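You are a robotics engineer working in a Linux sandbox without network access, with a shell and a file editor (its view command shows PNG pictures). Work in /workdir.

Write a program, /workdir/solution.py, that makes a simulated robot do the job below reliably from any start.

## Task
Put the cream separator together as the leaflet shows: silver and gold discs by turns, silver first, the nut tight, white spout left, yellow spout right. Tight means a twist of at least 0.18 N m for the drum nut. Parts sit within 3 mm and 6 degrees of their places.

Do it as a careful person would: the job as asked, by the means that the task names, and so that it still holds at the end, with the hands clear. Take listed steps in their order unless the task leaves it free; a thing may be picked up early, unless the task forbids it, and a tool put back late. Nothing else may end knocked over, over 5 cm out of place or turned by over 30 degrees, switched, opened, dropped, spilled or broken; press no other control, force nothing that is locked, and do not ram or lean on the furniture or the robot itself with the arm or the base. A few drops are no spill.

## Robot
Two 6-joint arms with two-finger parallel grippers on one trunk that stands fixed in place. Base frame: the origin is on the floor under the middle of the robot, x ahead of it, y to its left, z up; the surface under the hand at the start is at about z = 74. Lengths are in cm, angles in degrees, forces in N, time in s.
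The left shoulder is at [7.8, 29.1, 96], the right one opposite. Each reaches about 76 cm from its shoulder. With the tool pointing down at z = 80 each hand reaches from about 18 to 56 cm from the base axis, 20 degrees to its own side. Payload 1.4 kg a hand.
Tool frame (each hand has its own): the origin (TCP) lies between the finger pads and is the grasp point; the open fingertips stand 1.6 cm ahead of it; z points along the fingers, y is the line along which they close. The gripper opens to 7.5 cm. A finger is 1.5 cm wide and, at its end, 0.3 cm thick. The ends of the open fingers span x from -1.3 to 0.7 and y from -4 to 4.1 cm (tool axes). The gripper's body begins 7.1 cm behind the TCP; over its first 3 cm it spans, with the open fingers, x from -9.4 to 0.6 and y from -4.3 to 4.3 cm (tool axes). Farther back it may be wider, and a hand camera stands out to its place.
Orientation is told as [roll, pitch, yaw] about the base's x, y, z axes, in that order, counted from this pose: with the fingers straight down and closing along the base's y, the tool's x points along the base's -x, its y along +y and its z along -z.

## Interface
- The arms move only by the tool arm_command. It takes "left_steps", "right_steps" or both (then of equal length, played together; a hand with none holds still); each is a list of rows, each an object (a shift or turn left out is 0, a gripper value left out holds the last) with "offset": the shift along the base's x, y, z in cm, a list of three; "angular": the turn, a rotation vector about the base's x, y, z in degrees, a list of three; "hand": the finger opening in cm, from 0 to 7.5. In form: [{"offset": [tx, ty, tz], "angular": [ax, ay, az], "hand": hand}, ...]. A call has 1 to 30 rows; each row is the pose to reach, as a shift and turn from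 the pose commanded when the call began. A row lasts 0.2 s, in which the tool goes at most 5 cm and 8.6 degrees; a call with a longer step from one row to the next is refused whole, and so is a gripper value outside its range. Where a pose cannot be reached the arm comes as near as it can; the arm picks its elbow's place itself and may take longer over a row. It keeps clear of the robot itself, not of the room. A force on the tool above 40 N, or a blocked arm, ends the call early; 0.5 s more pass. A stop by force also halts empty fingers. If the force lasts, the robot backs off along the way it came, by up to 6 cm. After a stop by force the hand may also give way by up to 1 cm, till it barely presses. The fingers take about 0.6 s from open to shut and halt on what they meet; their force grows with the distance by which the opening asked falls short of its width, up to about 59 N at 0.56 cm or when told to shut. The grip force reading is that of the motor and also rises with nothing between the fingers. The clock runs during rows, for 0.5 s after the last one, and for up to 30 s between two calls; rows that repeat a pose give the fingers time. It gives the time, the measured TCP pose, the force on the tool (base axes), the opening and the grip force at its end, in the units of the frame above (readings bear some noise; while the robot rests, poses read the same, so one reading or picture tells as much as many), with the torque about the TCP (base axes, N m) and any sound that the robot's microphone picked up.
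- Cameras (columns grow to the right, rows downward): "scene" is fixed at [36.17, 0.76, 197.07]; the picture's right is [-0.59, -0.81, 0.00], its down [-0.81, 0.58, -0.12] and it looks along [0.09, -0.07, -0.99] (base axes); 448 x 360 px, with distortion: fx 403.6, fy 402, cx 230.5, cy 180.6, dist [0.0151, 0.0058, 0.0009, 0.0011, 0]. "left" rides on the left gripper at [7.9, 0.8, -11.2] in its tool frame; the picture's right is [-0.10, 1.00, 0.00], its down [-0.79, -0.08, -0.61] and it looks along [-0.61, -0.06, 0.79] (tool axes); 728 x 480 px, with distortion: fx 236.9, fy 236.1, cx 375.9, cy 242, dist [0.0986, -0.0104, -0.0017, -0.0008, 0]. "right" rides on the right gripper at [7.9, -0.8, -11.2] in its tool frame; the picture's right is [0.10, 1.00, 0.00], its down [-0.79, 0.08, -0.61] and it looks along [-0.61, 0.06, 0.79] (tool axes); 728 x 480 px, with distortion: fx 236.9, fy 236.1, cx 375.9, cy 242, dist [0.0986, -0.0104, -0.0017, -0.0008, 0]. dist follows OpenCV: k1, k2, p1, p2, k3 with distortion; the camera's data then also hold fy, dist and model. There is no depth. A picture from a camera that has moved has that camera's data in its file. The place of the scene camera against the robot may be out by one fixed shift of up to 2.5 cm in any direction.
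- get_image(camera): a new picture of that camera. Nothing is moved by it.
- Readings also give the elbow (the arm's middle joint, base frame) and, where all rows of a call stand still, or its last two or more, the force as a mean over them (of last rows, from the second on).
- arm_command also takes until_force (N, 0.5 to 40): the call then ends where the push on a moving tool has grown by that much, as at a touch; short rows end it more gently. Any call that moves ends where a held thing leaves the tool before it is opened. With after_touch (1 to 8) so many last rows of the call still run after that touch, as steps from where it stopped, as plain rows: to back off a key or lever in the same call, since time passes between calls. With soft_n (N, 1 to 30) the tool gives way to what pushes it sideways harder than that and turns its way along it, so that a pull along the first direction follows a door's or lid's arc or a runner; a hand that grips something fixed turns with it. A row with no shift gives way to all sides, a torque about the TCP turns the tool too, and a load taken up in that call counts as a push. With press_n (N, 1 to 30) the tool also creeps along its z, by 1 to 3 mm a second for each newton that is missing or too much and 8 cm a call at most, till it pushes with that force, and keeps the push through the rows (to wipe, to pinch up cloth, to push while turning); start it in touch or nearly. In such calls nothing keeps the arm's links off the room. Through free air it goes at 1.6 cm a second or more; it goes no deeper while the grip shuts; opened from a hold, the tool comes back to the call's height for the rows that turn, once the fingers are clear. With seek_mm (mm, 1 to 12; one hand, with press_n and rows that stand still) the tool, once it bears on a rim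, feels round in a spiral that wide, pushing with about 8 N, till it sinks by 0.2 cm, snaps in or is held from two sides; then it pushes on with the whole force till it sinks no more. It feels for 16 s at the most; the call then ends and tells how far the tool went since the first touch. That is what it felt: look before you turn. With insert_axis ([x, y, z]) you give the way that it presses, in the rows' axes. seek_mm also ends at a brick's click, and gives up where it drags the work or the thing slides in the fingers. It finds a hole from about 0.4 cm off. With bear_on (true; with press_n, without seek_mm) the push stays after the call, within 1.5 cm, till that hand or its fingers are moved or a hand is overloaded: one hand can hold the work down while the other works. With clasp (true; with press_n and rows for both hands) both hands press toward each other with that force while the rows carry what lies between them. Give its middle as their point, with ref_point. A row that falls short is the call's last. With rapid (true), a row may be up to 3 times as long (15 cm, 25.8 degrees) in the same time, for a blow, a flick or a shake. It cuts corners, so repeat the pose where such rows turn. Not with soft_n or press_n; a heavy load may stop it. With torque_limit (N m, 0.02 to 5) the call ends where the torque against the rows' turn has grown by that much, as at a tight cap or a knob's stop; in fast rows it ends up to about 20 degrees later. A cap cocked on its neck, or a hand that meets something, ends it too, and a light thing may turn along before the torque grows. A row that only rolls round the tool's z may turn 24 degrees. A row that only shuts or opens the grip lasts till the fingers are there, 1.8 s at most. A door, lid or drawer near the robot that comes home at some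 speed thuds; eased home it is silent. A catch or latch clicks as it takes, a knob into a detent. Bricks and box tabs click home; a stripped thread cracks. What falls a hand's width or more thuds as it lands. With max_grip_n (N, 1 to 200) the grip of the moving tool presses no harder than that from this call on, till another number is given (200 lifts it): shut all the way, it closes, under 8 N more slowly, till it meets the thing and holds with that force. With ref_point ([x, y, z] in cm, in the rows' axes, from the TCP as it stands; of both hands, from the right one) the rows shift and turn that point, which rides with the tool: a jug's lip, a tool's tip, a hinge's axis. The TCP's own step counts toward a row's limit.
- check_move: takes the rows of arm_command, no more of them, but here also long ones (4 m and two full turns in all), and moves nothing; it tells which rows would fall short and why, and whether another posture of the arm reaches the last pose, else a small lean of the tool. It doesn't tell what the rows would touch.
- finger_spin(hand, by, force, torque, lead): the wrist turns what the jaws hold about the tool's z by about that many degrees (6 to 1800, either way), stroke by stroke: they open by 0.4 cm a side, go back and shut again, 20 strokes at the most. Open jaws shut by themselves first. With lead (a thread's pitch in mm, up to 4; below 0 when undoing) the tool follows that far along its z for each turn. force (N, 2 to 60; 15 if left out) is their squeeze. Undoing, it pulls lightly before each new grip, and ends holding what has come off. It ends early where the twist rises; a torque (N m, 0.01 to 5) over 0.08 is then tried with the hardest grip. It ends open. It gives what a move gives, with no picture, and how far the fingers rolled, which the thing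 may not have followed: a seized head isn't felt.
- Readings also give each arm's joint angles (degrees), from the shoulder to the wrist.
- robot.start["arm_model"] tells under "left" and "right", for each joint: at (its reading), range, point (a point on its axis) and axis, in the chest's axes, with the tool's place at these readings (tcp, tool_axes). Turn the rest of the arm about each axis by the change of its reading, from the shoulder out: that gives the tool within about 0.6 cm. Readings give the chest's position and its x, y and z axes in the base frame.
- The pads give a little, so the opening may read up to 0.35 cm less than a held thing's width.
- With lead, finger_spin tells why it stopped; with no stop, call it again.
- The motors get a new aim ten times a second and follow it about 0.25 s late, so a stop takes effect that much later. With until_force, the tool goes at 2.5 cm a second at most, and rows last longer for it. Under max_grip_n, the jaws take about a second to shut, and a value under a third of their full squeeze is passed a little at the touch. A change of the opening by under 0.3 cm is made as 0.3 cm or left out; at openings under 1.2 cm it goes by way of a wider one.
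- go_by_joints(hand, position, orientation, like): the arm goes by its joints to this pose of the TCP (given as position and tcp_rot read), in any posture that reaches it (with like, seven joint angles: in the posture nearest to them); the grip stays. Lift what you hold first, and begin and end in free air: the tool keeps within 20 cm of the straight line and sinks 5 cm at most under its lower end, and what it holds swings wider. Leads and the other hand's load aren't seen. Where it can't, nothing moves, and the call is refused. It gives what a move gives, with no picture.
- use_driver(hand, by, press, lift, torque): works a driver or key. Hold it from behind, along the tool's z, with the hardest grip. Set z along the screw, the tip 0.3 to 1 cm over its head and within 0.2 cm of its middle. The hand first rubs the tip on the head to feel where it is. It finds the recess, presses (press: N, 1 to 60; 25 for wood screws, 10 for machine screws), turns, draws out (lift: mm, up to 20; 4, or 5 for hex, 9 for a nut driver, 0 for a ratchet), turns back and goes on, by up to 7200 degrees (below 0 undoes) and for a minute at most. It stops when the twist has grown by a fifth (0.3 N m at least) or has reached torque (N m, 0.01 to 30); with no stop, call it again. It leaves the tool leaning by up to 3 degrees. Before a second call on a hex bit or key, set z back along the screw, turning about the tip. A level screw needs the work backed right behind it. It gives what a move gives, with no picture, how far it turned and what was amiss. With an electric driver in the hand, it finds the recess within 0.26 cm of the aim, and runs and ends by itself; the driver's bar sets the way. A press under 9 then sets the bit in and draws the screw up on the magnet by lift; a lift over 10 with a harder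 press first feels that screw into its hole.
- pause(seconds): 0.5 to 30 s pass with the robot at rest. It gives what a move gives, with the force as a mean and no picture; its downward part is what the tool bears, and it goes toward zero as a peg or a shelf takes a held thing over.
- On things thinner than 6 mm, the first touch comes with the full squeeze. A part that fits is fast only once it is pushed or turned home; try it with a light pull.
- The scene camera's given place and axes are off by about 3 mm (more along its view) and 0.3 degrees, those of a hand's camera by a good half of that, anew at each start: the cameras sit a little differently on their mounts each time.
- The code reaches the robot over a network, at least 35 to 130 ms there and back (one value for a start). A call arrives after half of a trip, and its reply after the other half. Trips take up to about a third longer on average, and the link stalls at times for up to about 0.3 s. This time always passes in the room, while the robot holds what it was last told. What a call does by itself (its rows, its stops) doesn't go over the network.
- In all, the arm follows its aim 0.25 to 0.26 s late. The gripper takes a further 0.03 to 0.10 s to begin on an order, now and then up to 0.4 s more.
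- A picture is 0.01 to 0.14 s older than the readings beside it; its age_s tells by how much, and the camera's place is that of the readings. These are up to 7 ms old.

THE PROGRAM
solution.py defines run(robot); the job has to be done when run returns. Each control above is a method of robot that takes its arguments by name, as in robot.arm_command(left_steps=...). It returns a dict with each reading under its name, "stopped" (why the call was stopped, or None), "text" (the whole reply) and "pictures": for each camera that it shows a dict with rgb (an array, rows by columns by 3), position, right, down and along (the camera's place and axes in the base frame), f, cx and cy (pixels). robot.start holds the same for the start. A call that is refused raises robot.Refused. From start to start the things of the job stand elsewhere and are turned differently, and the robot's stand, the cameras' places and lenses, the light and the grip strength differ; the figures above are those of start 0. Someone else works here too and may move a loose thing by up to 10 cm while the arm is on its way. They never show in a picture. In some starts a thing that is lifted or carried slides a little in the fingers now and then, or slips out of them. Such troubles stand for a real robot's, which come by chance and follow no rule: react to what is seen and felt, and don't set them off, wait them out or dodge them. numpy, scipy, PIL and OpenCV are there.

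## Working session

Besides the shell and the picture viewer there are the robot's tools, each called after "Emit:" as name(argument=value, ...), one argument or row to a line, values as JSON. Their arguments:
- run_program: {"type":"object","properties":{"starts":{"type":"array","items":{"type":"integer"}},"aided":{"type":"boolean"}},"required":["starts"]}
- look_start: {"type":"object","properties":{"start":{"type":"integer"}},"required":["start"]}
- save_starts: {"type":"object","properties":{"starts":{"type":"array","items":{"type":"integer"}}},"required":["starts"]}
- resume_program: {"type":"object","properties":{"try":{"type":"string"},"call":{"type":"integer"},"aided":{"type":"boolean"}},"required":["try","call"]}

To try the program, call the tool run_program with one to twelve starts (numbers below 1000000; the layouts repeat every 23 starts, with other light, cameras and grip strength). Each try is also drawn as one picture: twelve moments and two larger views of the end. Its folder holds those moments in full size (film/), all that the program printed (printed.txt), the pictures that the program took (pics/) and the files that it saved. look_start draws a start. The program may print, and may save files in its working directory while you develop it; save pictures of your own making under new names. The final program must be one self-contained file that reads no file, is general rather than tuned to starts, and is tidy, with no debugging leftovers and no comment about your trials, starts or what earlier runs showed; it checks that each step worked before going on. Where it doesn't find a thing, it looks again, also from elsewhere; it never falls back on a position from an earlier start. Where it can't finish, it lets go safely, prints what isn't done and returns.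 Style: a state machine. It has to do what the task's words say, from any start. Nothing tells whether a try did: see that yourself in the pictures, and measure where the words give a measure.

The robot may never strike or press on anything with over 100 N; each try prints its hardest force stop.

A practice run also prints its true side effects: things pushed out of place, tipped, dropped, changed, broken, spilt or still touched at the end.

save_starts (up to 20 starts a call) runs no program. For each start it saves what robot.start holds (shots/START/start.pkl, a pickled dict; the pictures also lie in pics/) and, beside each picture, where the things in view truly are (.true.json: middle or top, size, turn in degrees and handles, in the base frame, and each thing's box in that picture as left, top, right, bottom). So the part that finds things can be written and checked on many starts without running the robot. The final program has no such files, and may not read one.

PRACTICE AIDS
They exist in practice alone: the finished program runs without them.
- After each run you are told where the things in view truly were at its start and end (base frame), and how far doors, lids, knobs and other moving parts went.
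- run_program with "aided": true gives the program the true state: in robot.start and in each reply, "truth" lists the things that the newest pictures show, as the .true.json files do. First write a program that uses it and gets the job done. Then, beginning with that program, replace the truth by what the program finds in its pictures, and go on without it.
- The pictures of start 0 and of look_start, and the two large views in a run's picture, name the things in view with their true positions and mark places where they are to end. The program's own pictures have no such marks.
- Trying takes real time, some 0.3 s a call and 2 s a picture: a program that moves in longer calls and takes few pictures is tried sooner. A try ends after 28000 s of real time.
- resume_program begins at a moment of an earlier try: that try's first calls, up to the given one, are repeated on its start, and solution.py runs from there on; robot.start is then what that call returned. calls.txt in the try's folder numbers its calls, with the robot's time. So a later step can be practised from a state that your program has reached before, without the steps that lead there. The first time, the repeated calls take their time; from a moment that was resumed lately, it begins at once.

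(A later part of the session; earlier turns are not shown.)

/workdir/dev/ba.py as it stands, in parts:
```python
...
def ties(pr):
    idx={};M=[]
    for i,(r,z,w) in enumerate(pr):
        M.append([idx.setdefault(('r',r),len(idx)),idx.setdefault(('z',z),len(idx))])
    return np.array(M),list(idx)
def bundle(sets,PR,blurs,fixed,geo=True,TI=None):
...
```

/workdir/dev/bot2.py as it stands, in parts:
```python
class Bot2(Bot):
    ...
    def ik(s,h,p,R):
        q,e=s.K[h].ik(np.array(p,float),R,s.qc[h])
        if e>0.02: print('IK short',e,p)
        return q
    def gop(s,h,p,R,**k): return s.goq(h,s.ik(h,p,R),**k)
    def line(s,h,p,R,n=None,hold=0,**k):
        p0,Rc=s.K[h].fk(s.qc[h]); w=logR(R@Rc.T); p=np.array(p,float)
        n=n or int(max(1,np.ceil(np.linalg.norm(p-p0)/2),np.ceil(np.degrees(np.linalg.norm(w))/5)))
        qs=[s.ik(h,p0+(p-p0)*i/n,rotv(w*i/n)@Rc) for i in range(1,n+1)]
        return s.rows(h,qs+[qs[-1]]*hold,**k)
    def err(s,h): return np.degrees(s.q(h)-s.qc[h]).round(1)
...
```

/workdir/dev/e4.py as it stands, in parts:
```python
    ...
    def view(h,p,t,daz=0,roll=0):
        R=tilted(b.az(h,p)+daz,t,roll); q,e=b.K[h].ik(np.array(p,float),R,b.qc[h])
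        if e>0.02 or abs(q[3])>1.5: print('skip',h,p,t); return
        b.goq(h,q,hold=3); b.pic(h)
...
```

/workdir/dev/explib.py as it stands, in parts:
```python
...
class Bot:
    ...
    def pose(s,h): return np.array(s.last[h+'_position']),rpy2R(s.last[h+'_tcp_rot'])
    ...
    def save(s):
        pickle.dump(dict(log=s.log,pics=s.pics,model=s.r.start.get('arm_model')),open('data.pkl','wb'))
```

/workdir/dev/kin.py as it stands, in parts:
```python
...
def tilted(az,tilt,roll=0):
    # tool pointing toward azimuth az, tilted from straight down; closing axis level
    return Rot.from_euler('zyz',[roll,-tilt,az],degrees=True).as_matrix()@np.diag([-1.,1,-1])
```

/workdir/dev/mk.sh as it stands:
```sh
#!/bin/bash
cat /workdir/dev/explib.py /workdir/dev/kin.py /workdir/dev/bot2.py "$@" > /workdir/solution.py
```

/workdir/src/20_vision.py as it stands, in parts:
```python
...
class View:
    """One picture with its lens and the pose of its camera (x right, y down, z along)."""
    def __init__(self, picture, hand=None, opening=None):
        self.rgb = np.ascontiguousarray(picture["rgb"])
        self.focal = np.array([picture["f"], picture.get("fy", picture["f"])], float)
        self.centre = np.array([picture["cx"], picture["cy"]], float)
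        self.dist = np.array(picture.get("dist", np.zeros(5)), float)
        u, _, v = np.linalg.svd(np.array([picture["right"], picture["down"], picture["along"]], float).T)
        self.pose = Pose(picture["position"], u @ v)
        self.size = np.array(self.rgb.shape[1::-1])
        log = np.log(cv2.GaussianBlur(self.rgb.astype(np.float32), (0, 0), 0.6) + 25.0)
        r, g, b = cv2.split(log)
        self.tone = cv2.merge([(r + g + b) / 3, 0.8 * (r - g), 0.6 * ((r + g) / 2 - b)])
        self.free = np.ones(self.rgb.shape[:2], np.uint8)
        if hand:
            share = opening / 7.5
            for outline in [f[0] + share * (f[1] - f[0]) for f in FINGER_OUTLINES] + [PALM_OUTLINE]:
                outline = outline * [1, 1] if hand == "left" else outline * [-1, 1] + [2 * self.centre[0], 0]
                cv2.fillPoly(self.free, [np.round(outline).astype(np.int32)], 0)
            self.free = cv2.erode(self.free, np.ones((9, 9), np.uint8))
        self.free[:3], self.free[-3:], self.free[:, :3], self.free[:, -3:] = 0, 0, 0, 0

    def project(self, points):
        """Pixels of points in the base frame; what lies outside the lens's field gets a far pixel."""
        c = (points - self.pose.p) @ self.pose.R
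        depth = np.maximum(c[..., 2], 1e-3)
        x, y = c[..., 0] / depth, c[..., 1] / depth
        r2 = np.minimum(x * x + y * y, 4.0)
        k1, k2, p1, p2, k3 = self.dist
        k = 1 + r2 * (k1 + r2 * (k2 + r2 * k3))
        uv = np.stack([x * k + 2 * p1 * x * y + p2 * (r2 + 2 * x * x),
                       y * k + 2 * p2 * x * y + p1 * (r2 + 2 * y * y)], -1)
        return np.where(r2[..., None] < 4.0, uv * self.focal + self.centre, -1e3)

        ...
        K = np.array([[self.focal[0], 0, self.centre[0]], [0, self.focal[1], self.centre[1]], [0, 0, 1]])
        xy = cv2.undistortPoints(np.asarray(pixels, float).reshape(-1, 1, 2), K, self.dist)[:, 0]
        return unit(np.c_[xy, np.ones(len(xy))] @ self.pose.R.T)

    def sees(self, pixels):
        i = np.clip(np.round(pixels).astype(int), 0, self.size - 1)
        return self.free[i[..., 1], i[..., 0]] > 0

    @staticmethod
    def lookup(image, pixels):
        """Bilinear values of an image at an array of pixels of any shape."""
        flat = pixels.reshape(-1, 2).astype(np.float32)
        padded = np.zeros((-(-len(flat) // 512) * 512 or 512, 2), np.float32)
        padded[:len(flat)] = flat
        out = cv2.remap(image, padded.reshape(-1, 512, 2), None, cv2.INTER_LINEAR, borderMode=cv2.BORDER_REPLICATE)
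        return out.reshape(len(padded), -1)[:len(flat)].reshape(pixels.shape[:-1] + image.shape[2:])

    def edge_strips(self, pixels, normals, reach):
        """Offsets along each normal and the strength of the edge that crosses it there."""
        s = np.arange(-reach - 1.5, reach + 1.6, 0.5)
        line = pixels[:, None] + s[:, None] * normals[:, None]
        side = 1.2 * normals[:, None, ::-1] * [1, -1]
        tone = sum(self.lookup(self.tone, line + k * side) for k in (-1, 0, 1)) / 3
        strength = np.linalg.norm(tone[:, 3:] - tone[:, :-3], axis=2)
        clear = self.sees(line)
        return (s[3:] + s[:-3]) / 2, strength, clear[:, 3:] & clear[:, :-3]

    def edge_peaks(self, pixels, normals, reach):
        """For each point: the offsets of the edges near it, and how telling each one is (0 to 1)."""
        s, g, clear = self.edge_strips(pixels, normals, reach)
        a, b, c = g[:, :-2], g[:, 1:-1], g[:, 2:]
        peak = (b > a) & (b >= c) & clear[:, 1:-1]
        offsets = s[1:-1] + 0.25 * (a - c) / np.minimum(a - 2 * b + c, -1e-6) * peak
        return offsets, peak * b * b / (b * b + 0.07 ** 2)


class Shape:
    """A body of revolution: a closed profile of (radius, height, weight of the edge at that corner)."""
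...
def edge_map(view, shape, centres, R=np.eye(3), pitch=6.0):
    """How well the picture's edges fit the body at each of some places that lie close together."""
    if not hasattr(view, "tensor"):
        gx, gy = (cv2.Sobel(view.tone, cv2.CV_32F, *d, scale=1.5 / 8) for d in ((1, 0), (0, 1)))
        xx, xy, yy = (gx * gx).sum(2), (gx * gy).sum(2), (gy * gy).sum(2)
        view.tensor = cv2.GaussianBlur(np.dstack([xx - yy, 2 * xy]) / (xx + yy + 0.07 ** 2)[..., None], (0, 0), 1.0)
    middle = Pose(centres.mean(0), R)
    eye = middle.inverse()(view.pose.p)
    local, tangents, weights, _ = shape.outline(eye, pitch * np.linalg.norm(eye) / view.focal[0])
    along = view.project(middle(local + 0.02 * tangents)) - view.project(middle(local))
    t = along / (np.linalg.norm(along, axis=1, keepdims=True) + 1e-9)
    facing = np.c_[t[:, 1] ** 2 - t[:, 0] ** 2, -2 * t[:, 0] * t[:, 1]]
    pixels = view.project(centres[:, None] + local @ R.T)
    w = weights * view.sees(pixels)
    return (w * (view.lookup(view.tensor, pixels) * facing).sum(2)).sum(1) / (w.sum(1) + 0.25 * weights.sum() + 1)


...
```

View /workdir/tmp/a.png

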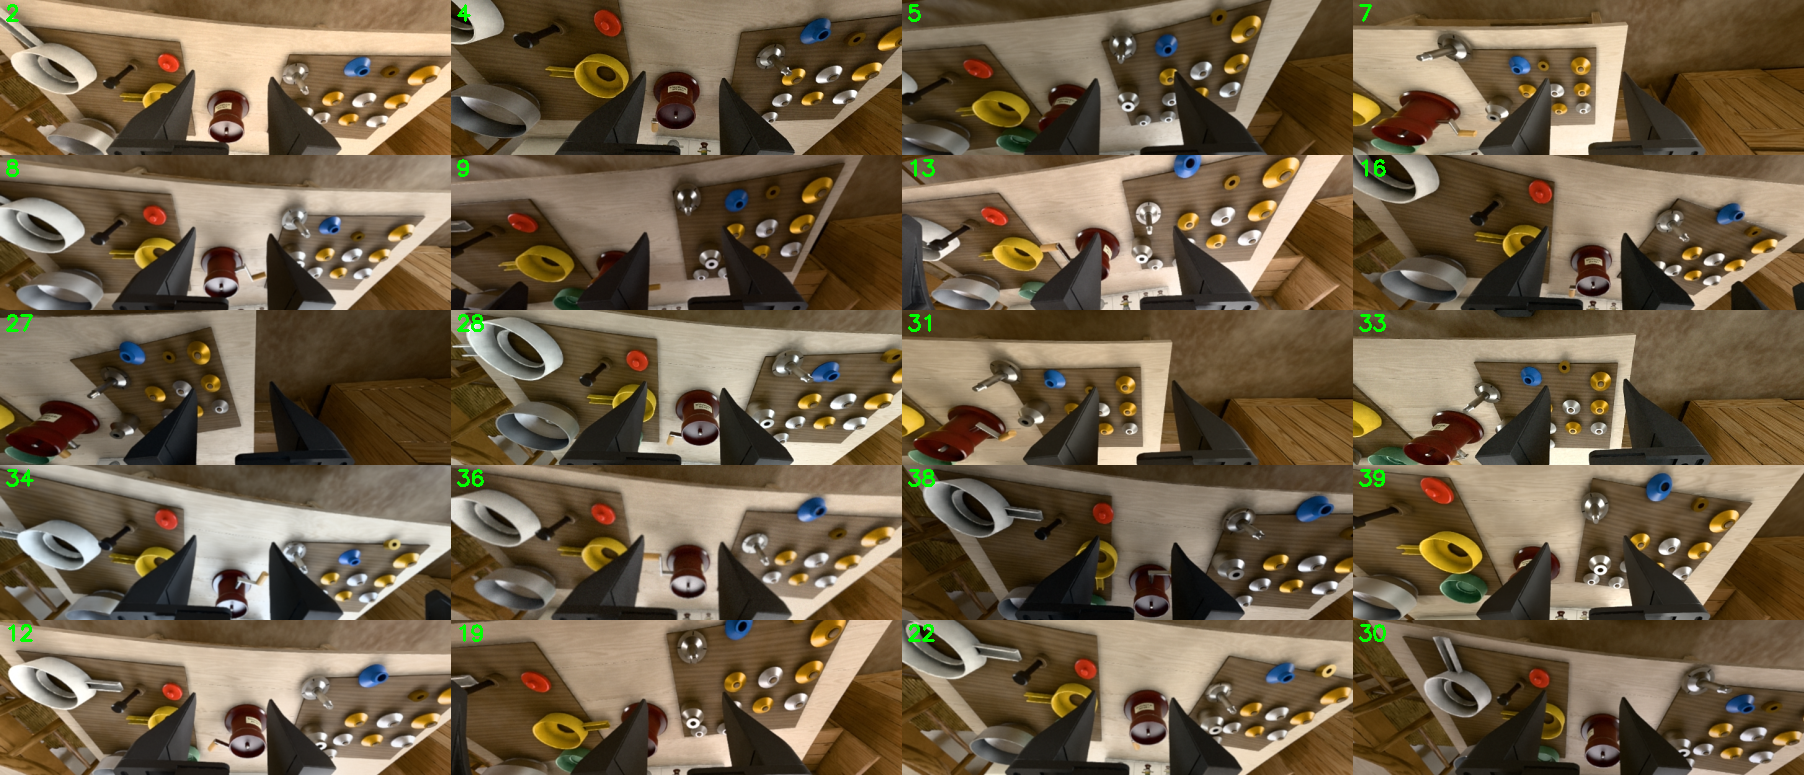

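```bash
cd /workdir; python3 - <<'E'
s=open('src/20_vision.py').read()
s=s.replace('''        log = np.log(cv2.GaussianBlur(self.rgb.astype(np.float32), (0, 0), 0.6) + 25.0)
        r, g, b = cv2.split(log)
        self.tone = cv2.merge([(r + g + b) / 3, 0.8 * (r - g), 0.6 * ((r + g) / 2 - b)])
''','''        self.tone = self.tones(self.rgb)
''')
s=s.replace('''    def project(self, points):''','''    @staticmethod
    def tones(rgb):
        """Brightness and two colour differences, scaled so that the bright table is near 1."""
        soft = cv2.GaussianBlur(rgb.astype(np.float32), (0, 0), 0.5)
        r, g, b = cv2.split(soft / max(float(np.percentile(soft[::4, ::4, 1], 90)), 100.0))
        return cv2.merge([(r + g + b) / 3, 0.9 * (r - g), 0.7 * ((r + g) / 2 - b)])

    def project(self, points):''')
s=s.replace('''        """Offsets along each normal and the strength of the edge that crosses it there."""''','''        """Offsets along each normal; the step in tone there, the brightness, and whether it shows."""''')
s=s.replace("return (s[3:] + s[:-3]) / 2, strength, clear[:, 3:] & clear[:, :-3]","return (s[3:] + s[:-3]) / 2, strength, (tone[:, 3:, 0] + tone[:, :-3, 0]) / 2, clear[:, 3:] & clear[:, :-3]")
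s=s.replace("s, g, clear = self.edge_strips","s, g, bright, clear = self.edge_strips")
s=s.replace("return offsets, peak * b * b / (b * b + 0.07 ** 2)","return offsets, peak * b * b / (b * b + (0.06 * (bright[:, 1:-1] + 0.2)) ** 2)")
s=s.replace("view.tensor = cv2.GaussianBlur(np.dstack([xx - yy, 2 * xy]) / (xx + yy + 0.07 ** 2)[..., None], (0, 0), 1.0)","energy = xx + yy + (0.05 * (view.tone[..., 0] + 0.2)) ** 2\n        view.tensor = cv2.GaussianBlur(np.dstack([xx - yy, 2 * xy]) / energy[..., None], (0, 0), 1.0)")
open('src/20_vision.py','w').write(s)
E
cat >> dev/ba.py <<'E'
def evidence(items,shape,px=45,pad=.5,zmin=-.5):
    # items: (view,pose); returns picture of edge evidence in (r,z)
    r=np.arange(0.2,shape.radius+pad,1/px);z=np.arange(shape.height+pad,zmin,-1/px);r,z=np.meshgrid(r,z)
    acc=np.zeros(r.shape);cnt=np.zeros(r.shape)+3
    for v,P in items:
        gx,gy=(cv2.Sobel(v.tone,cv2.CV_32F,*d,scale=1.5/8) for d in((1,0),(0,1)))
        T=np.dstack([(gx*gx).sum(2),(gx*gy).sum(2),(gy*gy).sum(2)])/((v.tone[...,0]+.3)**2)[...,None]
        wv=(15/np.linalg.norm(v.pose.p-P.p))**2
        for a in np.random.rand()+np.arange(0,6.28,.2):
            c,s=np.cos(a),np.sin(a);X=P(np.dstack([r*c,r*s,z])[::3,::3]);uv=v.project(X)
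            t=v.project(X+P.R@[-.02*s,.02*c,0])-uv;t/=np.linalg.norm(t,axis=2,keepdims=True)+1e-9
            ok=v.sees(uv)
            if ok.mean()<.8: continue
            big=lambda m:cv2.warpAffine(m.astype(np.float32),np.array([[3,0,0],[0,3,0.]]),r.shape[::-1],borderMode=cv2.BORDER_REPLICATE)
            uv=big(uv);t=big(t);S=v.lookup(T,uv)
            gn=S[...,0]*t[...,1]**2-2*S[...,1]*t[...,0]*t[...,1]+S[...,2]*t[...,0]**2
            e=np.minimum(np.sqrt(np.maximum(2*gn-S[...,0]-S[...,2],0)),.25);ok=big(ok)
            acc+=wv*e*ok;cnt+=wv*ok
    e=(acc/cnt).astype(np.float32);e=e-0.7*cv2.GaussianBlur(e,(0,0),px/5);im=cv2.cvtColor((255*np.clip(e/e.max(),0,1)**.8).astype(np.uint8),cv2.COLOR_GRAY2BGR)
    f=lambda a,b:(int(round((a-.2)*px)),int(round((shape.height+pad-b)*px)))
    for a in np.arange(1,shape.radius+pad):
        for b in np.arange(0,shape.height+pad): cv2.circle(im,f(a,b),1,(0,200,0),-1)
    for a,b,w in shape.profile: cv2.circle(im,f(a,b),2,(255,0,255) if w else (255,128,0),-1)
    pk=(e==cv2.dilate(e,np.ones((7,7))))&(e>.3*e.max())
    return im,[(round(float(a),2),round(float(b),2),round(float(c/e.max()),1)) for a,b,c in zip(r[pk],z[pk],e[pk])]
def padcat(ims):
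    H=max(i.shape[0] for i in ims);return np.hstack([np.pad(i,((H-i.shape[0],0),(0,4),(0,0)),constant_values=60) for i in ims])
E
cat > tmp/t7.py <<'E'
exec(open('dev/ba.py').read())
sets,PR0=pickle.load(open('tmp/ba1.pkl','rb'))
for V,O in sets:
    for v in V: v.tone=View.tones(v.rgb)
PR=dict(PR0)
for k in('stand','white','yellow','chamber','bowl','float'): PR[k]=PROFILES[k]
TI={k:ties(v) for k,v in PR.items()}
bundle(sets,PR,[1.5,1,.8],{},False,TI)
rows=[]
for ks in(('stand','white','yellow','chamber'),('bowl','float','plug','foot','hood','disc','neck','nut')):
  ims=[]
  for k in ks:
    it=[(v,O[j][1]) for V,O in sets for v in V for j,m,c in v.sc if O[j][0]==k and m>.3 and c>60][:30]
    im,pk=evidence(it,Shape(PR[k]),55 if len(ks)==4 else 50);ims.append(im);print(k,len(it),pk)
  rows.append(padcat(ims))
W=max(r.shape[1] for r in rows);cv2.imwrite('tmp/a.png',np.vstack([np.pad(r,((0,0),(0,W-r.shape[1]),(0,0))) for r in rows]))
E
time python3 tmp/t7.py
```

```text
blur 1.5 match 0.566 362
blur 1 match 0.591 367
blur 0.8 match 0.602 369
stand 30 [(3.58, 12.3, 0.3), (3.67, 12.3, 0.3), (3.8, 12.3, 0.3), (0.2, 11.88, 0.9), (5.07, 11.72, 1.0), (0.65, 11.57, 0.8), (5.51, 11.52, 0.8), (0.2, 11.26, 0.5), (0.29, 11.21, 0.5), (7.05, 1.5, 0.4), (7.55, 0.97, 0.5), (7.69, 0.41, 0.4), (7.6, 0.24, 0.4)]
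white 20 [(4.89, 6.1, 0.4), (5.71, 5.52, 0.9), (5.82, 5.3, 0.9), (5.44, 5.19, 0.5), (6.11, 5.05, 0.3), (6.29, 4.94, 0.3), (4.07, 3.63, 0.3), (4.33, 3.61, 0.4), (3.95, 3.43, 0.4), (4.2, 3.43, 0.4), (4.05, 3.26, 0.4), (3.18, 3.21, 0.4), (3.76, 2.66, 0.8), (3.95, 2.45, 1.0), (3.56, 2.41, 0.5), (3.47, 1.97, 0.3), (5.85, 1.79, 0.4), (5.82, 1.34, 0.4), (5.36, 1.03, 0.4), (3.53, 0.75, 0.8), (5.95, 0.3, 0.6), (3.89, 0.15, 0.6)]
yellow 30 [(4.91, 5.1, 0.3), (5.67, 4.74, 0.6), (5.87, 4.48, 0.8), (5.51, 4.37, 0.7), (2.45, 0.83, 1.0), (2.38, 0.66, 1.0), (5.85, 0.54, 0.5), (2.13, 0.15, 0.4)]
chamber 23 [(4.53, 4.5, 0.4), (4.62, 4.5, 0.4), (4.69, 4.5, 0.4), (5.82, 3.95, 0.9), (5.51, 3.92, 1.0), (5.64, 3.79, 0.9), (0.33, 3.45, 0.4), (0.24, 3.39, 0.4), (5.25, 3.39, 0.4), (0.2, 3.21, 0.3), (0.69, 3.19, 0.3), (0.49, 3.14, 0.3), (0.38, 3.06, 0.3), (0.25, 2.99, 0.3), (0.2, 2.88, 0.3), (2.53, 1.79, 0.4), (3.15, 1.79, 1.0), (2.16, 1.54, 0.4), (2.91, 1.48, 0.8), (2.71, 1.12, 0.7), (3.56, 1.01, 0.3), (5.87, 0.75, 0.7), (5.45, 0.17, 0.4), (5.36, 0.05, 0.4), (5.04, -0.37, 0.3)]
bowl 17 [(6.14, 9.5, 0.4), (6.5, 9.44, 0.4), (6.78, 9.28, 0.4), (7.12, 9.28, 0.5), (7.38, 9.24, 0.5), (8.1, 8.74, 1.0), (7.9, 8.56, 1.0), (7.16, 8.0, 0.3), (7.08, 7.94, 0.3), (6.96, 7.86, 0.3), (7.22, 7.78, 0.3), (5.0, 6.16, 0.3), (4.96, 6.08, 0.3), (5.14, 6.06, 0.4), (5.38, 5.9, 0.3), (5.66, 5.7, 0.3), (5.86, 5.52, 0.3), (6.18, 5.42, 0.3), (6.48, 5.18, 0.4), (0.72, 5.1, 0.3), (6.88, 4.92, 0.4), (0.2, 4.64, 0.4), (7.54, 4.52, 0.6), (0.26, 4.42, 0.5), (0.52, 4.24, 0.6), (1.56, 4.22, 0.3), (1.7, 4.08, 0.3), (8.12, 4.04, 0.8), (0.2, 3.9, 0.5), (1.08, 3.78, 0.8), (1.26, 3.56, 0.9), (0.64, 3.46, 0.9), (7.58, 3.44, 0.4), (1.6, 3.16, 0.3), (0.84, 3.08, 0.7), (0.2, 3.0, 0.4), (0.2, 2.74, 0.4), (0.48, 2.74, 0.4), (0.24, 2.58, 0.4),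 (6.06, 0.98, 0.3), (5.66, 0.4, 0.4), (5.44, 0.18, 0.3)]
float 9 [(0.66, 2.74, 0.5), (0.82, 2.44, 0.5), (2.44, 1.26, 0.7), (2.64, 1.0, 1.0)]
plug 1 [(0.2, 10.87, 0.3), (1.46, 10.71, 0.3), (1.0, 10.51, 0.9), (1.28, 10.33, 0.7), (0.66, 10.31, 0.4), (0.46, 10.23, 0.5), (0.2, 10.07, 0.5), (0.2, 9.99, 0.5), (0.34, 9.91, 0.4), (1.2, 9.53, 0.4), (1.18, 8.57, 0.6), (0.94, 8.35, 0.4), (0.56, 7.59, 0.3), (0.58, 5.85, 0.3), (0.6, 5.33, 0.4), (0.58, 5.13, 0.4), (0.6, 4.45, 0.4), (0.62, 4.21, 0.4), (0.62, 4.01, 0.4), (0.6, 3.39, 0.4), (0.62, 3.11, 0.4), (0.62, 2.79, 0.4), (0.6, 2.71, 0.4), (1.08, 2.23, 0.3), (0.8, 1.81, 1.0), (1.44, 1.69, 0.5), (0.56, 1.51, 0.7), (1.1, 1.29, 0.4), (0.32, 1.25, 0.5), (0.2, 0.91, 0.4), (0.5, 0.59, 0.5)]
foot 14 [(0.48, 9.72, 0.7), (0.58, 9.52, 0.7), (0.2, 9.02, 0.3), (0.48, 8.04, 0.3), (0.82, 7.96, 0.7), (1.26, 2.06, 0.7), (0.96, 1.62, 0.3), (2.46, 0.96, 0.7), (3.44, 0.96, 1.0)]
hood 5 [(1.36, 7.7, 0.4), (0.7, 7.32, 0.9), (0.88, 7.2, 1.0), (1.8, 7.18, 0.9), (0.7, 7.04, 0.7), (0.24, 6.66, 0.4), (1.34, 6.58, 0.4), (1.7, 5.84, 0.5), (0.2, 5.64, 0.3), (0.66, 5.04, 0.3), (3.58, 4.92, 0.3), (3.32, 4.46, 0.5), (3.18, 4.16, 0.3)]
disc 30 [(0.56, 2.04, 0.4), (0.86, 1.68, 1.0), (1.28, 1.68, 0.6), (1.02, 1.32, 0.4), (2.82, 0.2, 0.9)]
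neck 10 [(1.3, 2.81, 0.6), (0.86, 2.77, 1.0), (0.58, 2.25, 0.4), (0.62, 1.71, 0.4), (2.86, 0.17, 0.9)]
nut 3 [(1.02, 1.87, 0.3), (1.52, 1.41, 1.0), (0.66, 1.39, 1.0), (0.5, 1.35, 0.9), (1.06, 0.67, 0.4)]
real	0m32.410s
user	0m34.428s
sys	0m2.625s
```

View /workdir/tmp/a.png

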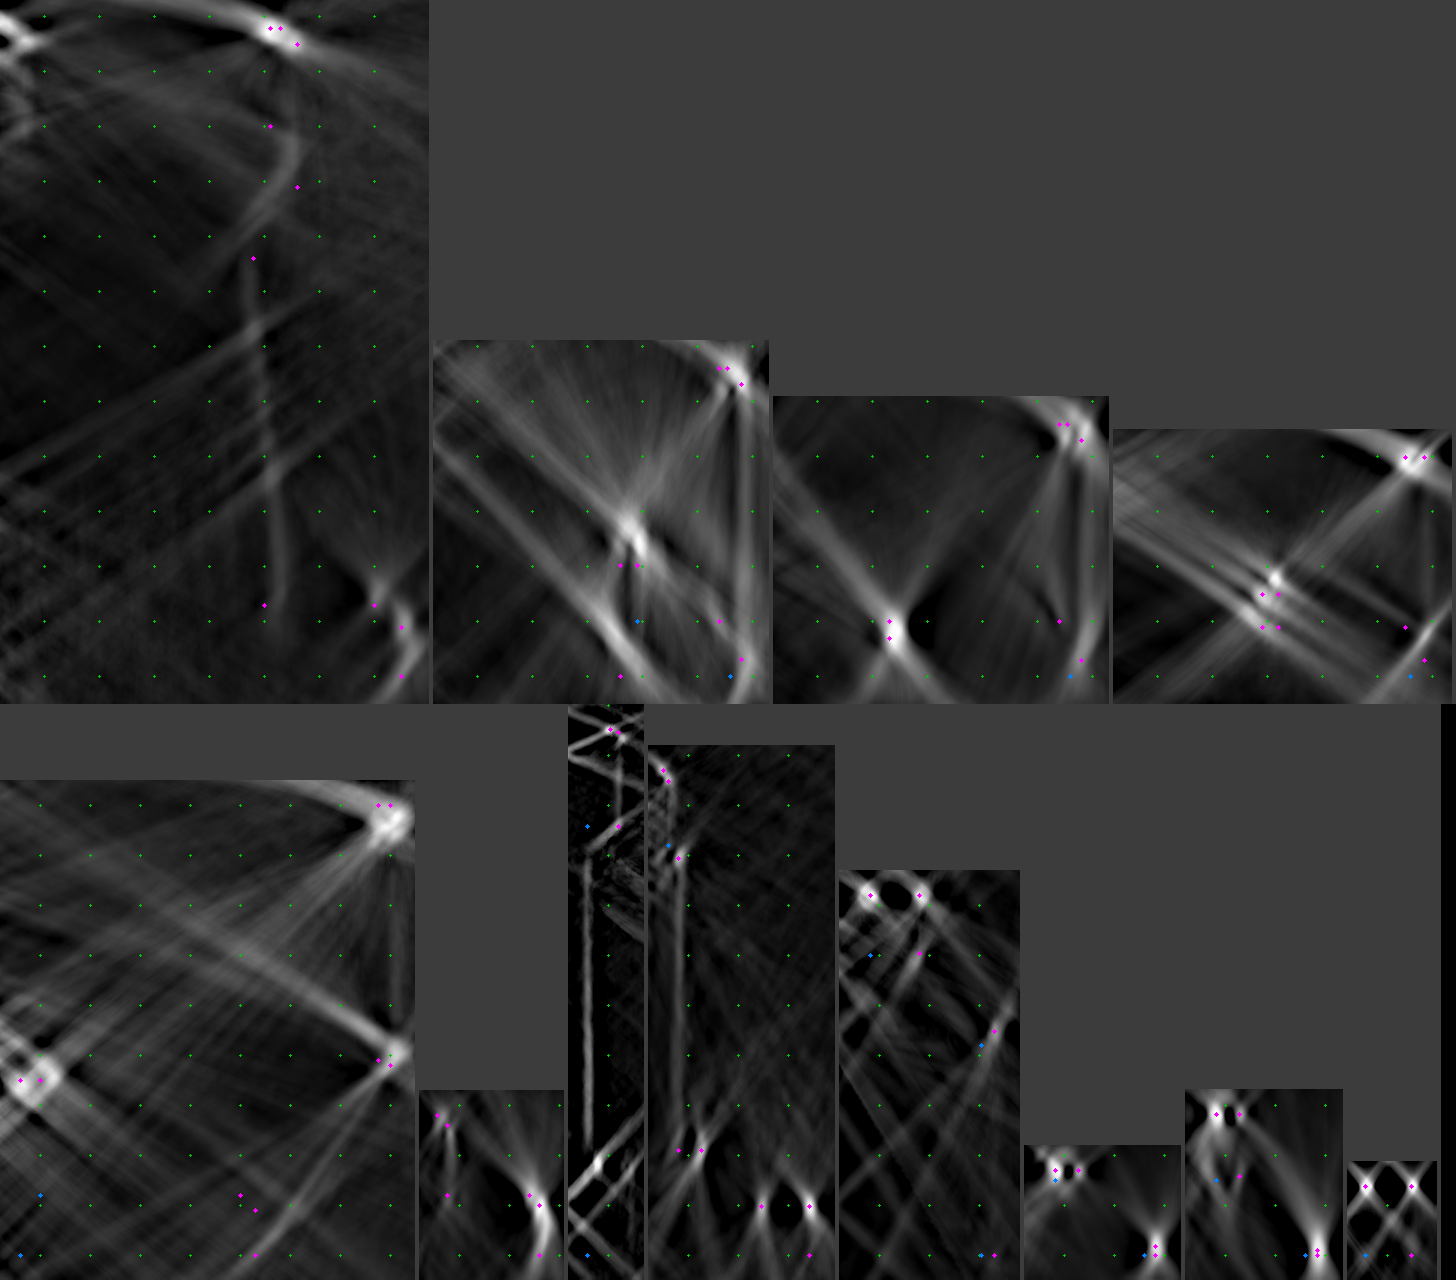

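```bash
cd /workdir; cat > dev/e5.py <<'E'
def run(robot):
    np.set_printoptions(suppress=True,linewidth=200,precision=2)
    b=Bot2(robot); h='left'; K=b.K[h]
    b.gop('right',[30,-45,100],tilted(-20,10))
    R=tilted(-45,30); P=np.array([37,-2,96.])
    def e(tag,T):
        p,Rm=b.pose(h); print(tag,R.T[:0].size*'',(Rot.from_euler('z',45,degrees=True).apply(p-T)*10).round(1),b.err(h))
    b.gop(h,P+[0,0,4],R,hold=2); e('arr',P+[0,0,4])
    for n in (2,2,2,6,6,6):
        b.line(h,P+[0,0,3],R,n=2); b.line(h,P,R,n=n,hold=3); e('down%d'%n,P)
    for i in range(1,7):
        T=P-[0,0,.4*i]; b.line(h,T,R,n=2,hold=3); e('step',T)
    for k in range(3):
        b.line(h,P+[0,0,3],R,n=2); b.line(h,P,R,n=2,hold=3);T=P-[0,0,1.5]; b.line(h,T,R,n=3,hold=3); e('cont',T)
    # decaying dither in the joints
    rng=np.random.default_rng(0); D=np.radians([.3,.6,.6,1.,.9,1.])
    for k in range(8):
        T=P+rng.uniform(-.4,.4,3); q=b.ik(h,T,R)
        b.rows(h,[q+D*a for a in (1.8,-1.6,1.4,-1.2,1.0,-.8,.6,-.4,0,0)]); e('dither',T)
    for k in range(8):
        T=P+rng.uniform(-.4,.4,3); q=b.ik(h,T,R)
        b.rows(h,[q+D*a for a in (1.3,1.3,-1.1,-1.1,.9,.9,-.7,-.7,.5,.5,0,0)]); e('dither2',T)
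    b.save()
E
dev/mk.sh dev/e5.py; python3 - <<'E'
import pickle,numpy as np
for s in range(4):
    d=pickle.load(open(f'/workdir/shots/{s}/start.pkl','rb'))
    for h in('left','right'):
        p=d['pictures'][h];m=d['arm_model'][h];A=np.array(d['chest axes']).T;R=A@np.array(m['tool_axes']).T;t=A@m['tcp']+d['chest position']
        print(h,(R.T@(p['position']-t)).round(2),(R.T@p['along']).round(4),(R.T@p['right']).round(4),(t-d[h+'_position']).round(2))
E
```

```text
left [  7.82   0.83 -11.12] [-0.6094 -0.0606  0.7906] [-9.850e-02  9.952e-01  4.000e-04] [ 0.02 -0.01  0.01]
right [  7.84  -0.83 -11.22] [-0.6096  0.0588  0.7905] [9.630e-02 9.953e-01 4.000e-04] [-0.01 -0.    0.01]
left [  7.87   0.88 -11.06] [-0.609  -0.0596  0.7909] [-9.740e-02  9.953e-01  1.000e-04] [0.01 0.03 0.  ]
right [  7.83  -0.84 -11.2 ] [-0.6088  0.06    0.7911] [ 9.750e-02  9.952e-01 -5.000e-04] [0. 0. 0.]
left [  7.95   0.71 -11.12] [-0.6083 -0.0597  0.7914] [-9.850e-02  9.951e-01 -8.000e-04] [-0.    0.02  0.  ]
right [  7.9   -0.74 -11.22] [-0.6084  0.0596  0.7914] [ 9.640e-02  9.953e-01 -8.000e-04] [-0.03  0.01  0.04]
left [  7.97   0.72 -11.13] [-0.609  -0.0599  0.7908] [-0.0966  0.9954  0.001 ] [-0.01  0.02 -0.01]
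right [  7.89  -0.73 -11.24] [-0.6086  0.0594  0.7912] [9.830e-02 9.951e-01 9.000e-04] [-0.02  0.02 -0.02]
```

Emit:
run_program(
  starts=[3,8],
)

```text
start 3: the program ran to its end; ended at 90 s after 45 calls; force stops 0; side effects: none; picture: runs/009_start3/film.png
truly, at the start (base frame, cm): cream separator stand middle [56.7, -6.2, 79.9], turned 159.0 degrees; drum foot middle [39.9, 16.0, 79.6], turned 163.0 degrees; silver cone disc middle [47.5, 33.1, 76.9], turned -91.0 degrees; gold cone disc middle [39.0, 42.0, 76.9], turned -91.0 degrees; silver cone disc middle [63.9, 13.5, 76.9], turned -91.0 degrees; gold cone disc middle [56.2, 32.9, 76.9], turned -91.0 degrees; silver cone disc middle [56.4, 41.6, 76.9], turned -91.0 degrees; gold cone disc middle [47.3, 24.4, 76.9], turned -91.0 degrees; silver cone disc middle [64.1, 22.5, 76.9], turned -91.0 degrees; gold cone disc middle [47.7, 41.8, 76.9], turned -91.0 degrees; silver cone disc middle [56.0, 24.2, 76.9], turned -91.0 degrees; blue neck disc middle [38.6, 24.6, 76.2], turned -91.0 degrees; drum hood middle [52.5, 12.7, 78.4], turned 179.0 degrees; white milk spout middle [38.5, -49.2, 77.6], turned -90.0 degrees; yellow cream spout middle [50.5, -32.4, 77.1], turned -90.0 degrees; float chamber middle [73.6, -33.4, 76.6], turned -9.0 degrees
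truly, at the end (base frame, cm): cream separator stand middle [56.7, -6.2, 79.9], turned 159.0 degrees; drum foot middle [39.9, 16.0, 79.6], turned 163.0 degrees; silver cone disc middle [47.5, 33.1, 76.9], turned -91.0 degrees; gold cone disc middle [39.0, 42.0, 76.9], turned -91.0 degrees; silver cone disc middle [63.9, 13.5, 76.9], turned -91.0 degrees; gold cone disc middle [56.2, 32.9, 76.9], turned -91.0 degrees; silver cone disc middle [56.4, 41.6, 76.9], turned -91.0 degrees; gold cone disc middle [47.3, 24.4, 76.9], turned -91.0 degrees; silver cone disc middle [64.1, 22.5, 76.9], turned -91.0 degrees; gold cone disc middle [47.7, 41.8, 76.9], turned -91.0 degrees; silver cone disc middle [56.0, 24.2, 76.9], turned -91.0 degrees; blue neck disc middle [38.6, 24.6, 76.2], turned -91.0 degrees; drum hood middle [52.5, 12.7, 78.4], turned 179.0 degrees; white milk spout middle [38.5, -49.2, 77.6], turned -90.0 degrees; yellow cream spout middle [50.5, -32.4, 77.1], turned -90.0 degrees; float chamber middle [73.6, -33.4, 76.6], turned -9.0 degrees
arr  [-3.1 -2.8  1.3] [ 0.2 -0.5  0.2  0.6 -0.2  0.6]
down2  [-1.1 -1.5  1.2] [ 0.1 -0.1 -0.3  0.6 -0.2  0.4]
down2  [-0.9 -1.3  2.6] [ 0.1 -0.1 -0.6  0.9 -0.2  0.4]
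down2  [-0.8 -0.8  2.7] [ 0.   0.  -0.6  0.9 -0.2  0.4]
down6  [-1.8 -0.8 -0.3] [ 0.1  0.  -0.1  0.6 -0.2  0.3]
down6  [-0.9 -1.3  1.4] [ 0.1  0.  -0.5  0.8 -0.2  0.3]
down6  [-2.  -1.4 -0.4] [ 0.1  0.  -0.1  0.6 -0.2  0.3]
step  [-1.5 -0.5  0.4] [ 0.  -0.  -0.2  0.6 -0.2  0.3]
step  [-0.7 -0.4  1.3] [-0.1 -0.  -0.2  0.6 -0.2  0.3]
step  [-1.7 -0.6  1.1] [ 0.  -0.1 -0.1  0.5 -0.2  0.3]
step  [-1.7 -0.7  1.7] [ 0.  -0.2 -0.1  0.6 -0.2  0.3]
step  [-1.1 -0.2  2.8] [-0.1 -0.2 -0.4  0.7 -0.2  0.3]
step  [-1.2 -0.8  2.2] [ 0.  -0.3 -0.2  0.5 -0.2  0.3]
cont  [-1.3 -1.8  1.8] [ 0.1 -0.2 -0.3  0.7 -0.2  0.3]
cont  [-1.5 -0.4  0.9] [ 0.  -0.1 -0.1  0.4 -0.2  0.3]
cont  [-0.8 -0.5  1.7] [ 0.  -0.1 -0.3  0.5 -0.2  0.3]
dither  [-0.6  0.3 -0.6] [ 0.  -0.2  0.4 -0.3  0.2  0.1]
dither  [ 0.9  0.3 -0.4] [ 0.1  0.1  0.1 -0.3  0.2  0.2]
dither  [-1.1  0.1 -1.1] [0.1 0.  0.2 0.1 0.2 0.2]
dither  [-0.4 -0.6 -0.8] [ 0.2  0.   0.1  0.   0.3 -0.1]
dither  [ 1.1 -0.1  0.9] [ 0.1  0.1 -0.2 -0.   0.2  0. ]
dither  [ 0.1  0.6 -0. ] [-0.1  0.1 -0.1  0.2  0.   0.1]
dither  [-0.1 -0.3 -0.2] [0.1 0.  0.  0.1 0.2 0.1]
dither  [1.  0.1 1.3] [ 0.  -0.1 -0.1 -0.1  0.2  0.2]
dither2  [1.1 0.  0.3] [ 0.  -0.  -0.1 -0.1 -0.   0. ]
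dither2  [-0.6 -0.2 -1.4] [-0.1 -0.   0.3 -0.2 -0.1 -0. ]
dither2  [1.5 0.1 1. ] [-0.   0.2 -0.4  0.1 -0.1  0.1]
dither2  [ 1.2 -0.5  0.1] [ 0.1  0.2 -0.2 -0.1  0.1  0.3]
dither2  [-0.3 -0.2  0.2] [ 0.  -0.1  0.1 -0.1 -0.1  0.1]
dither2  [ 0.1 -0.2 -0.6] [ 0.   0.1  0.  -0.1  0.1 -0. ]
dither2  [-0.5  0.6 -1.6] [-0.1  0.1  0.2 -0.  -0.1 -0. ]
dither2  [-0.1  0.  -0.6] [ 0.1  0.1 -0.   0.1  0.2  0.2]

start 8: the program ran to its end; ended at 92 s after 45 calls; force stops 0; side effects: none; picture: runs/009_start8/film.png
truly, at the start (base frame, cm): cream separator stand middle [53.0, -6.9, 79.9], turned 27.0 degrees; drum foot middle [35.2, 10.3, 79.6], turned -48.0 degrees; silver cone disc middle [47.4, 33.4, 76.9], turned -89.0 degrees; gold cone disc middle [38.5, 41.9, 76.9], turned -89.0 degrees; silver cone disc middle [64.6, 14.4, 76.9], turned -89.0 degrees; gold cone disc middle [56.1, 33.6, 76.9], turned -89.0 degrees; silver cone disc middle [55.9, 42.3, 76.9], turned -89.0 degrees; gold cone disc middle [47.6, 24.7, 76.9], turned -89.0 degrees; silver cone disc middle [64.4, 23.4, 76.9], turned -89.0 degrees; gold cone disc middle [47.2, 42.1, 76.9], turned -89.0 degrees; silver cone disc middle [56.3, 24.9, 76.9], turned -89.0 degrees; blue neck disc middle [37.3, 21.8, 76.2], turned 132.0 degrees; drum hood middle [47.4, 13.4, 78.4], turned -144.0 degrees; white milk spout middle [37.9, -55.0, 77.6], turned 48.0 degrees; yellow cream spout middle [49.7, -32.7, 77.1], turned -89.0 degrees; float chamber middle [68.7, -30.7, 76.8], turned -152.0 degrees
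truly, at the end (base frame, cm): cream separator stand middle [53.0, -6.9, 79.9], turned 27.0 degrees; drum foot middle [35.2, 10.3, 79.6], turned -48.0 degrees; silver cone disc middle [47.4, 33.4, 76.9], turned -89.0 degrees; gold cone disc middle [38.5, 41.9, 76.9], turned -89.0 degrees; silver cone disc middle [64.6, 14.4, 76.9], turned -89.0 degrees; gold cone disc middle [56.1, 33.6, 76.9], turned -89.0 degrees; silver cone disc middle [55.9, 42.3, 76.9], turned -89.0 degrees; gold cone disc middle [47.6, 24.7, 76.9], turned -89.0 degrees; silver cone disc middle [64.4, 23.4, 76.9], turned -89.0 degrees; gold cone disc middle [47.2, 42.1, 76.9], turned -89.0 degrees; silver cone disc middle [56.3, 24.9, 76.9], turned -89.0 degrees; blue neck disc middle [37.3, 21.8, 76.2], turned 132.0 degrees; drum hood middle [47.4, 13.4, 78.4], turned -144.0 degrees; white milk spout middle [37.9, -55.0, 77.6], turned 48.0 degrees; yellow cream spout middle [49.7, -32.7, 77.1], turned -89.0 degrees; float chamber middle [68.7, -30.7, 76.8], turned -152.0 degrees
arr  [-3.3 -2.4 -0.2] [ 0.3  0.  -0.2  0.9 -0.2 -0.3]
down2  [-2.4 -1.6 -1.5] [ 0.2 -0.   0.2  0.3 -0.1 -0.2]
down2  [-3.5 -0.9 -1.3] [ 0.1 -0.4  0.8 -0.  -0.1 -0.2]
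down2  [-2.7 -0.6  0.7] [ 0.1 -0.3  0.2  0.5 -0.1 -0.2]
down6  [-1.4 -0.   1.7] [-0.  -0.1 -0.3  0.7 -0.1 -0.3]
down6  [-2.9 -0.6 -1.3] [ 0.1 -0.2  0.5  0.2 -0.1 -0.2]
down6  [-1.4 -1.   2.3] [ 0.1 -0.1 -0.3  0.7 -0.1 -0.2]
step  [-2.3 -1.1  0.5] [ 0.1 -0.2  0.1  0.4 -0.1 -0.2]
step  [-1.8 -0.1  1.3] [-0.  -0.3 -0.1  0.4 -0.1 -0.2]
step  [-1.7 -0.7  1. ] [ 0.1 -0.2 -0.   0.4 -0.1 -0.2]
step  [-1.7 -0.4  2.1] [-0.  -0.3 -0.2  0.6 -0.1 -0.2]
step  [-1.9  0.1  1.2] [-0.  -0.3  0.   0.3 -0.1 -0.2]
step  [-1.5  0.1  1.4] [-0.  -0.2 -0.1  0.4 -0.1 -0.2]
cont  [-2.  -0.8  0.1] [ 0.1 -0.2  0.2  0.2 -0.1 -0.2]
cont  [-1.3  0.2  1.8] [-0.  -0.1 -0.2  0.6 -0.1 -0.2]
cont  [-1.9 -0.1  0.6] [-0.  -0.2 -0.   0.5 -0.1 -0.2]
dither  [-0.1  0.5  0.6] [-0.1 -0.   0.  -0.1  0.1 -0. ]
dither  [2.2 2.2 1.3] [-0.3  0.3 -0.5 -0.   0.1  0.1]
dither  [ 0.2 -0.4 -1.2] [ 0.1  0.2  0.  -0.1  0.1  0.2]
dither  [-0.1  1.6  0.8] [-0.2 -0.  -0.2  0.1  0.1  0.3]
dither  [ 0.6 -0.3 -0.4] [ 0.1  0.2 -0.2 -0.   0.2  0.1]
dither  [-2.1 -0.1 -0.2] [ 0.  -0.2  0.2  0.2  0.1  0.1]
dither  [-1.4  0.7 -1.1] [-0.  -0.   0.2  0.1  0.1  0.2]
dither  [-0.2  1.4 -0.9] [-0.2  0.1  0.1 -0.1  0.1  0.2]
dither2  [-1.  -0.6 -1.3] [ 0.1  0.2 -0.   0.3  0.1  0.1]
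dither2  [ 1.4 -0.9 -0.6] [ 0.1  0.3 -0.3 -0.   0.2  0.2]
dither2  [ 0.6 -0.4 -0.9] [ 0.2  0.1  0.1 -0.3  0.2 -0. ]
dither2  [-0.4 -0.1  1.1] [-0.  -0.2  0.1  0.  -0.   0. ]
dither2  [-0.7 -0.9  0.9] [ 0.2  0.1 -0.3  0.5  0.1  0.1]
dither2  [-1.3  1.5 -1.5] [-0.2  0.1 -0.   0.3 -0.  -0.1]
dither2  [-0.5 -0.7 -0. ] [ 0.1  0.1 -0.2  0.2  0.1 -0. ]
dither2  [-0.9 -0.7  1.2] [ 0.1 -0.2  0.   0.1  0.1  0.2]
```

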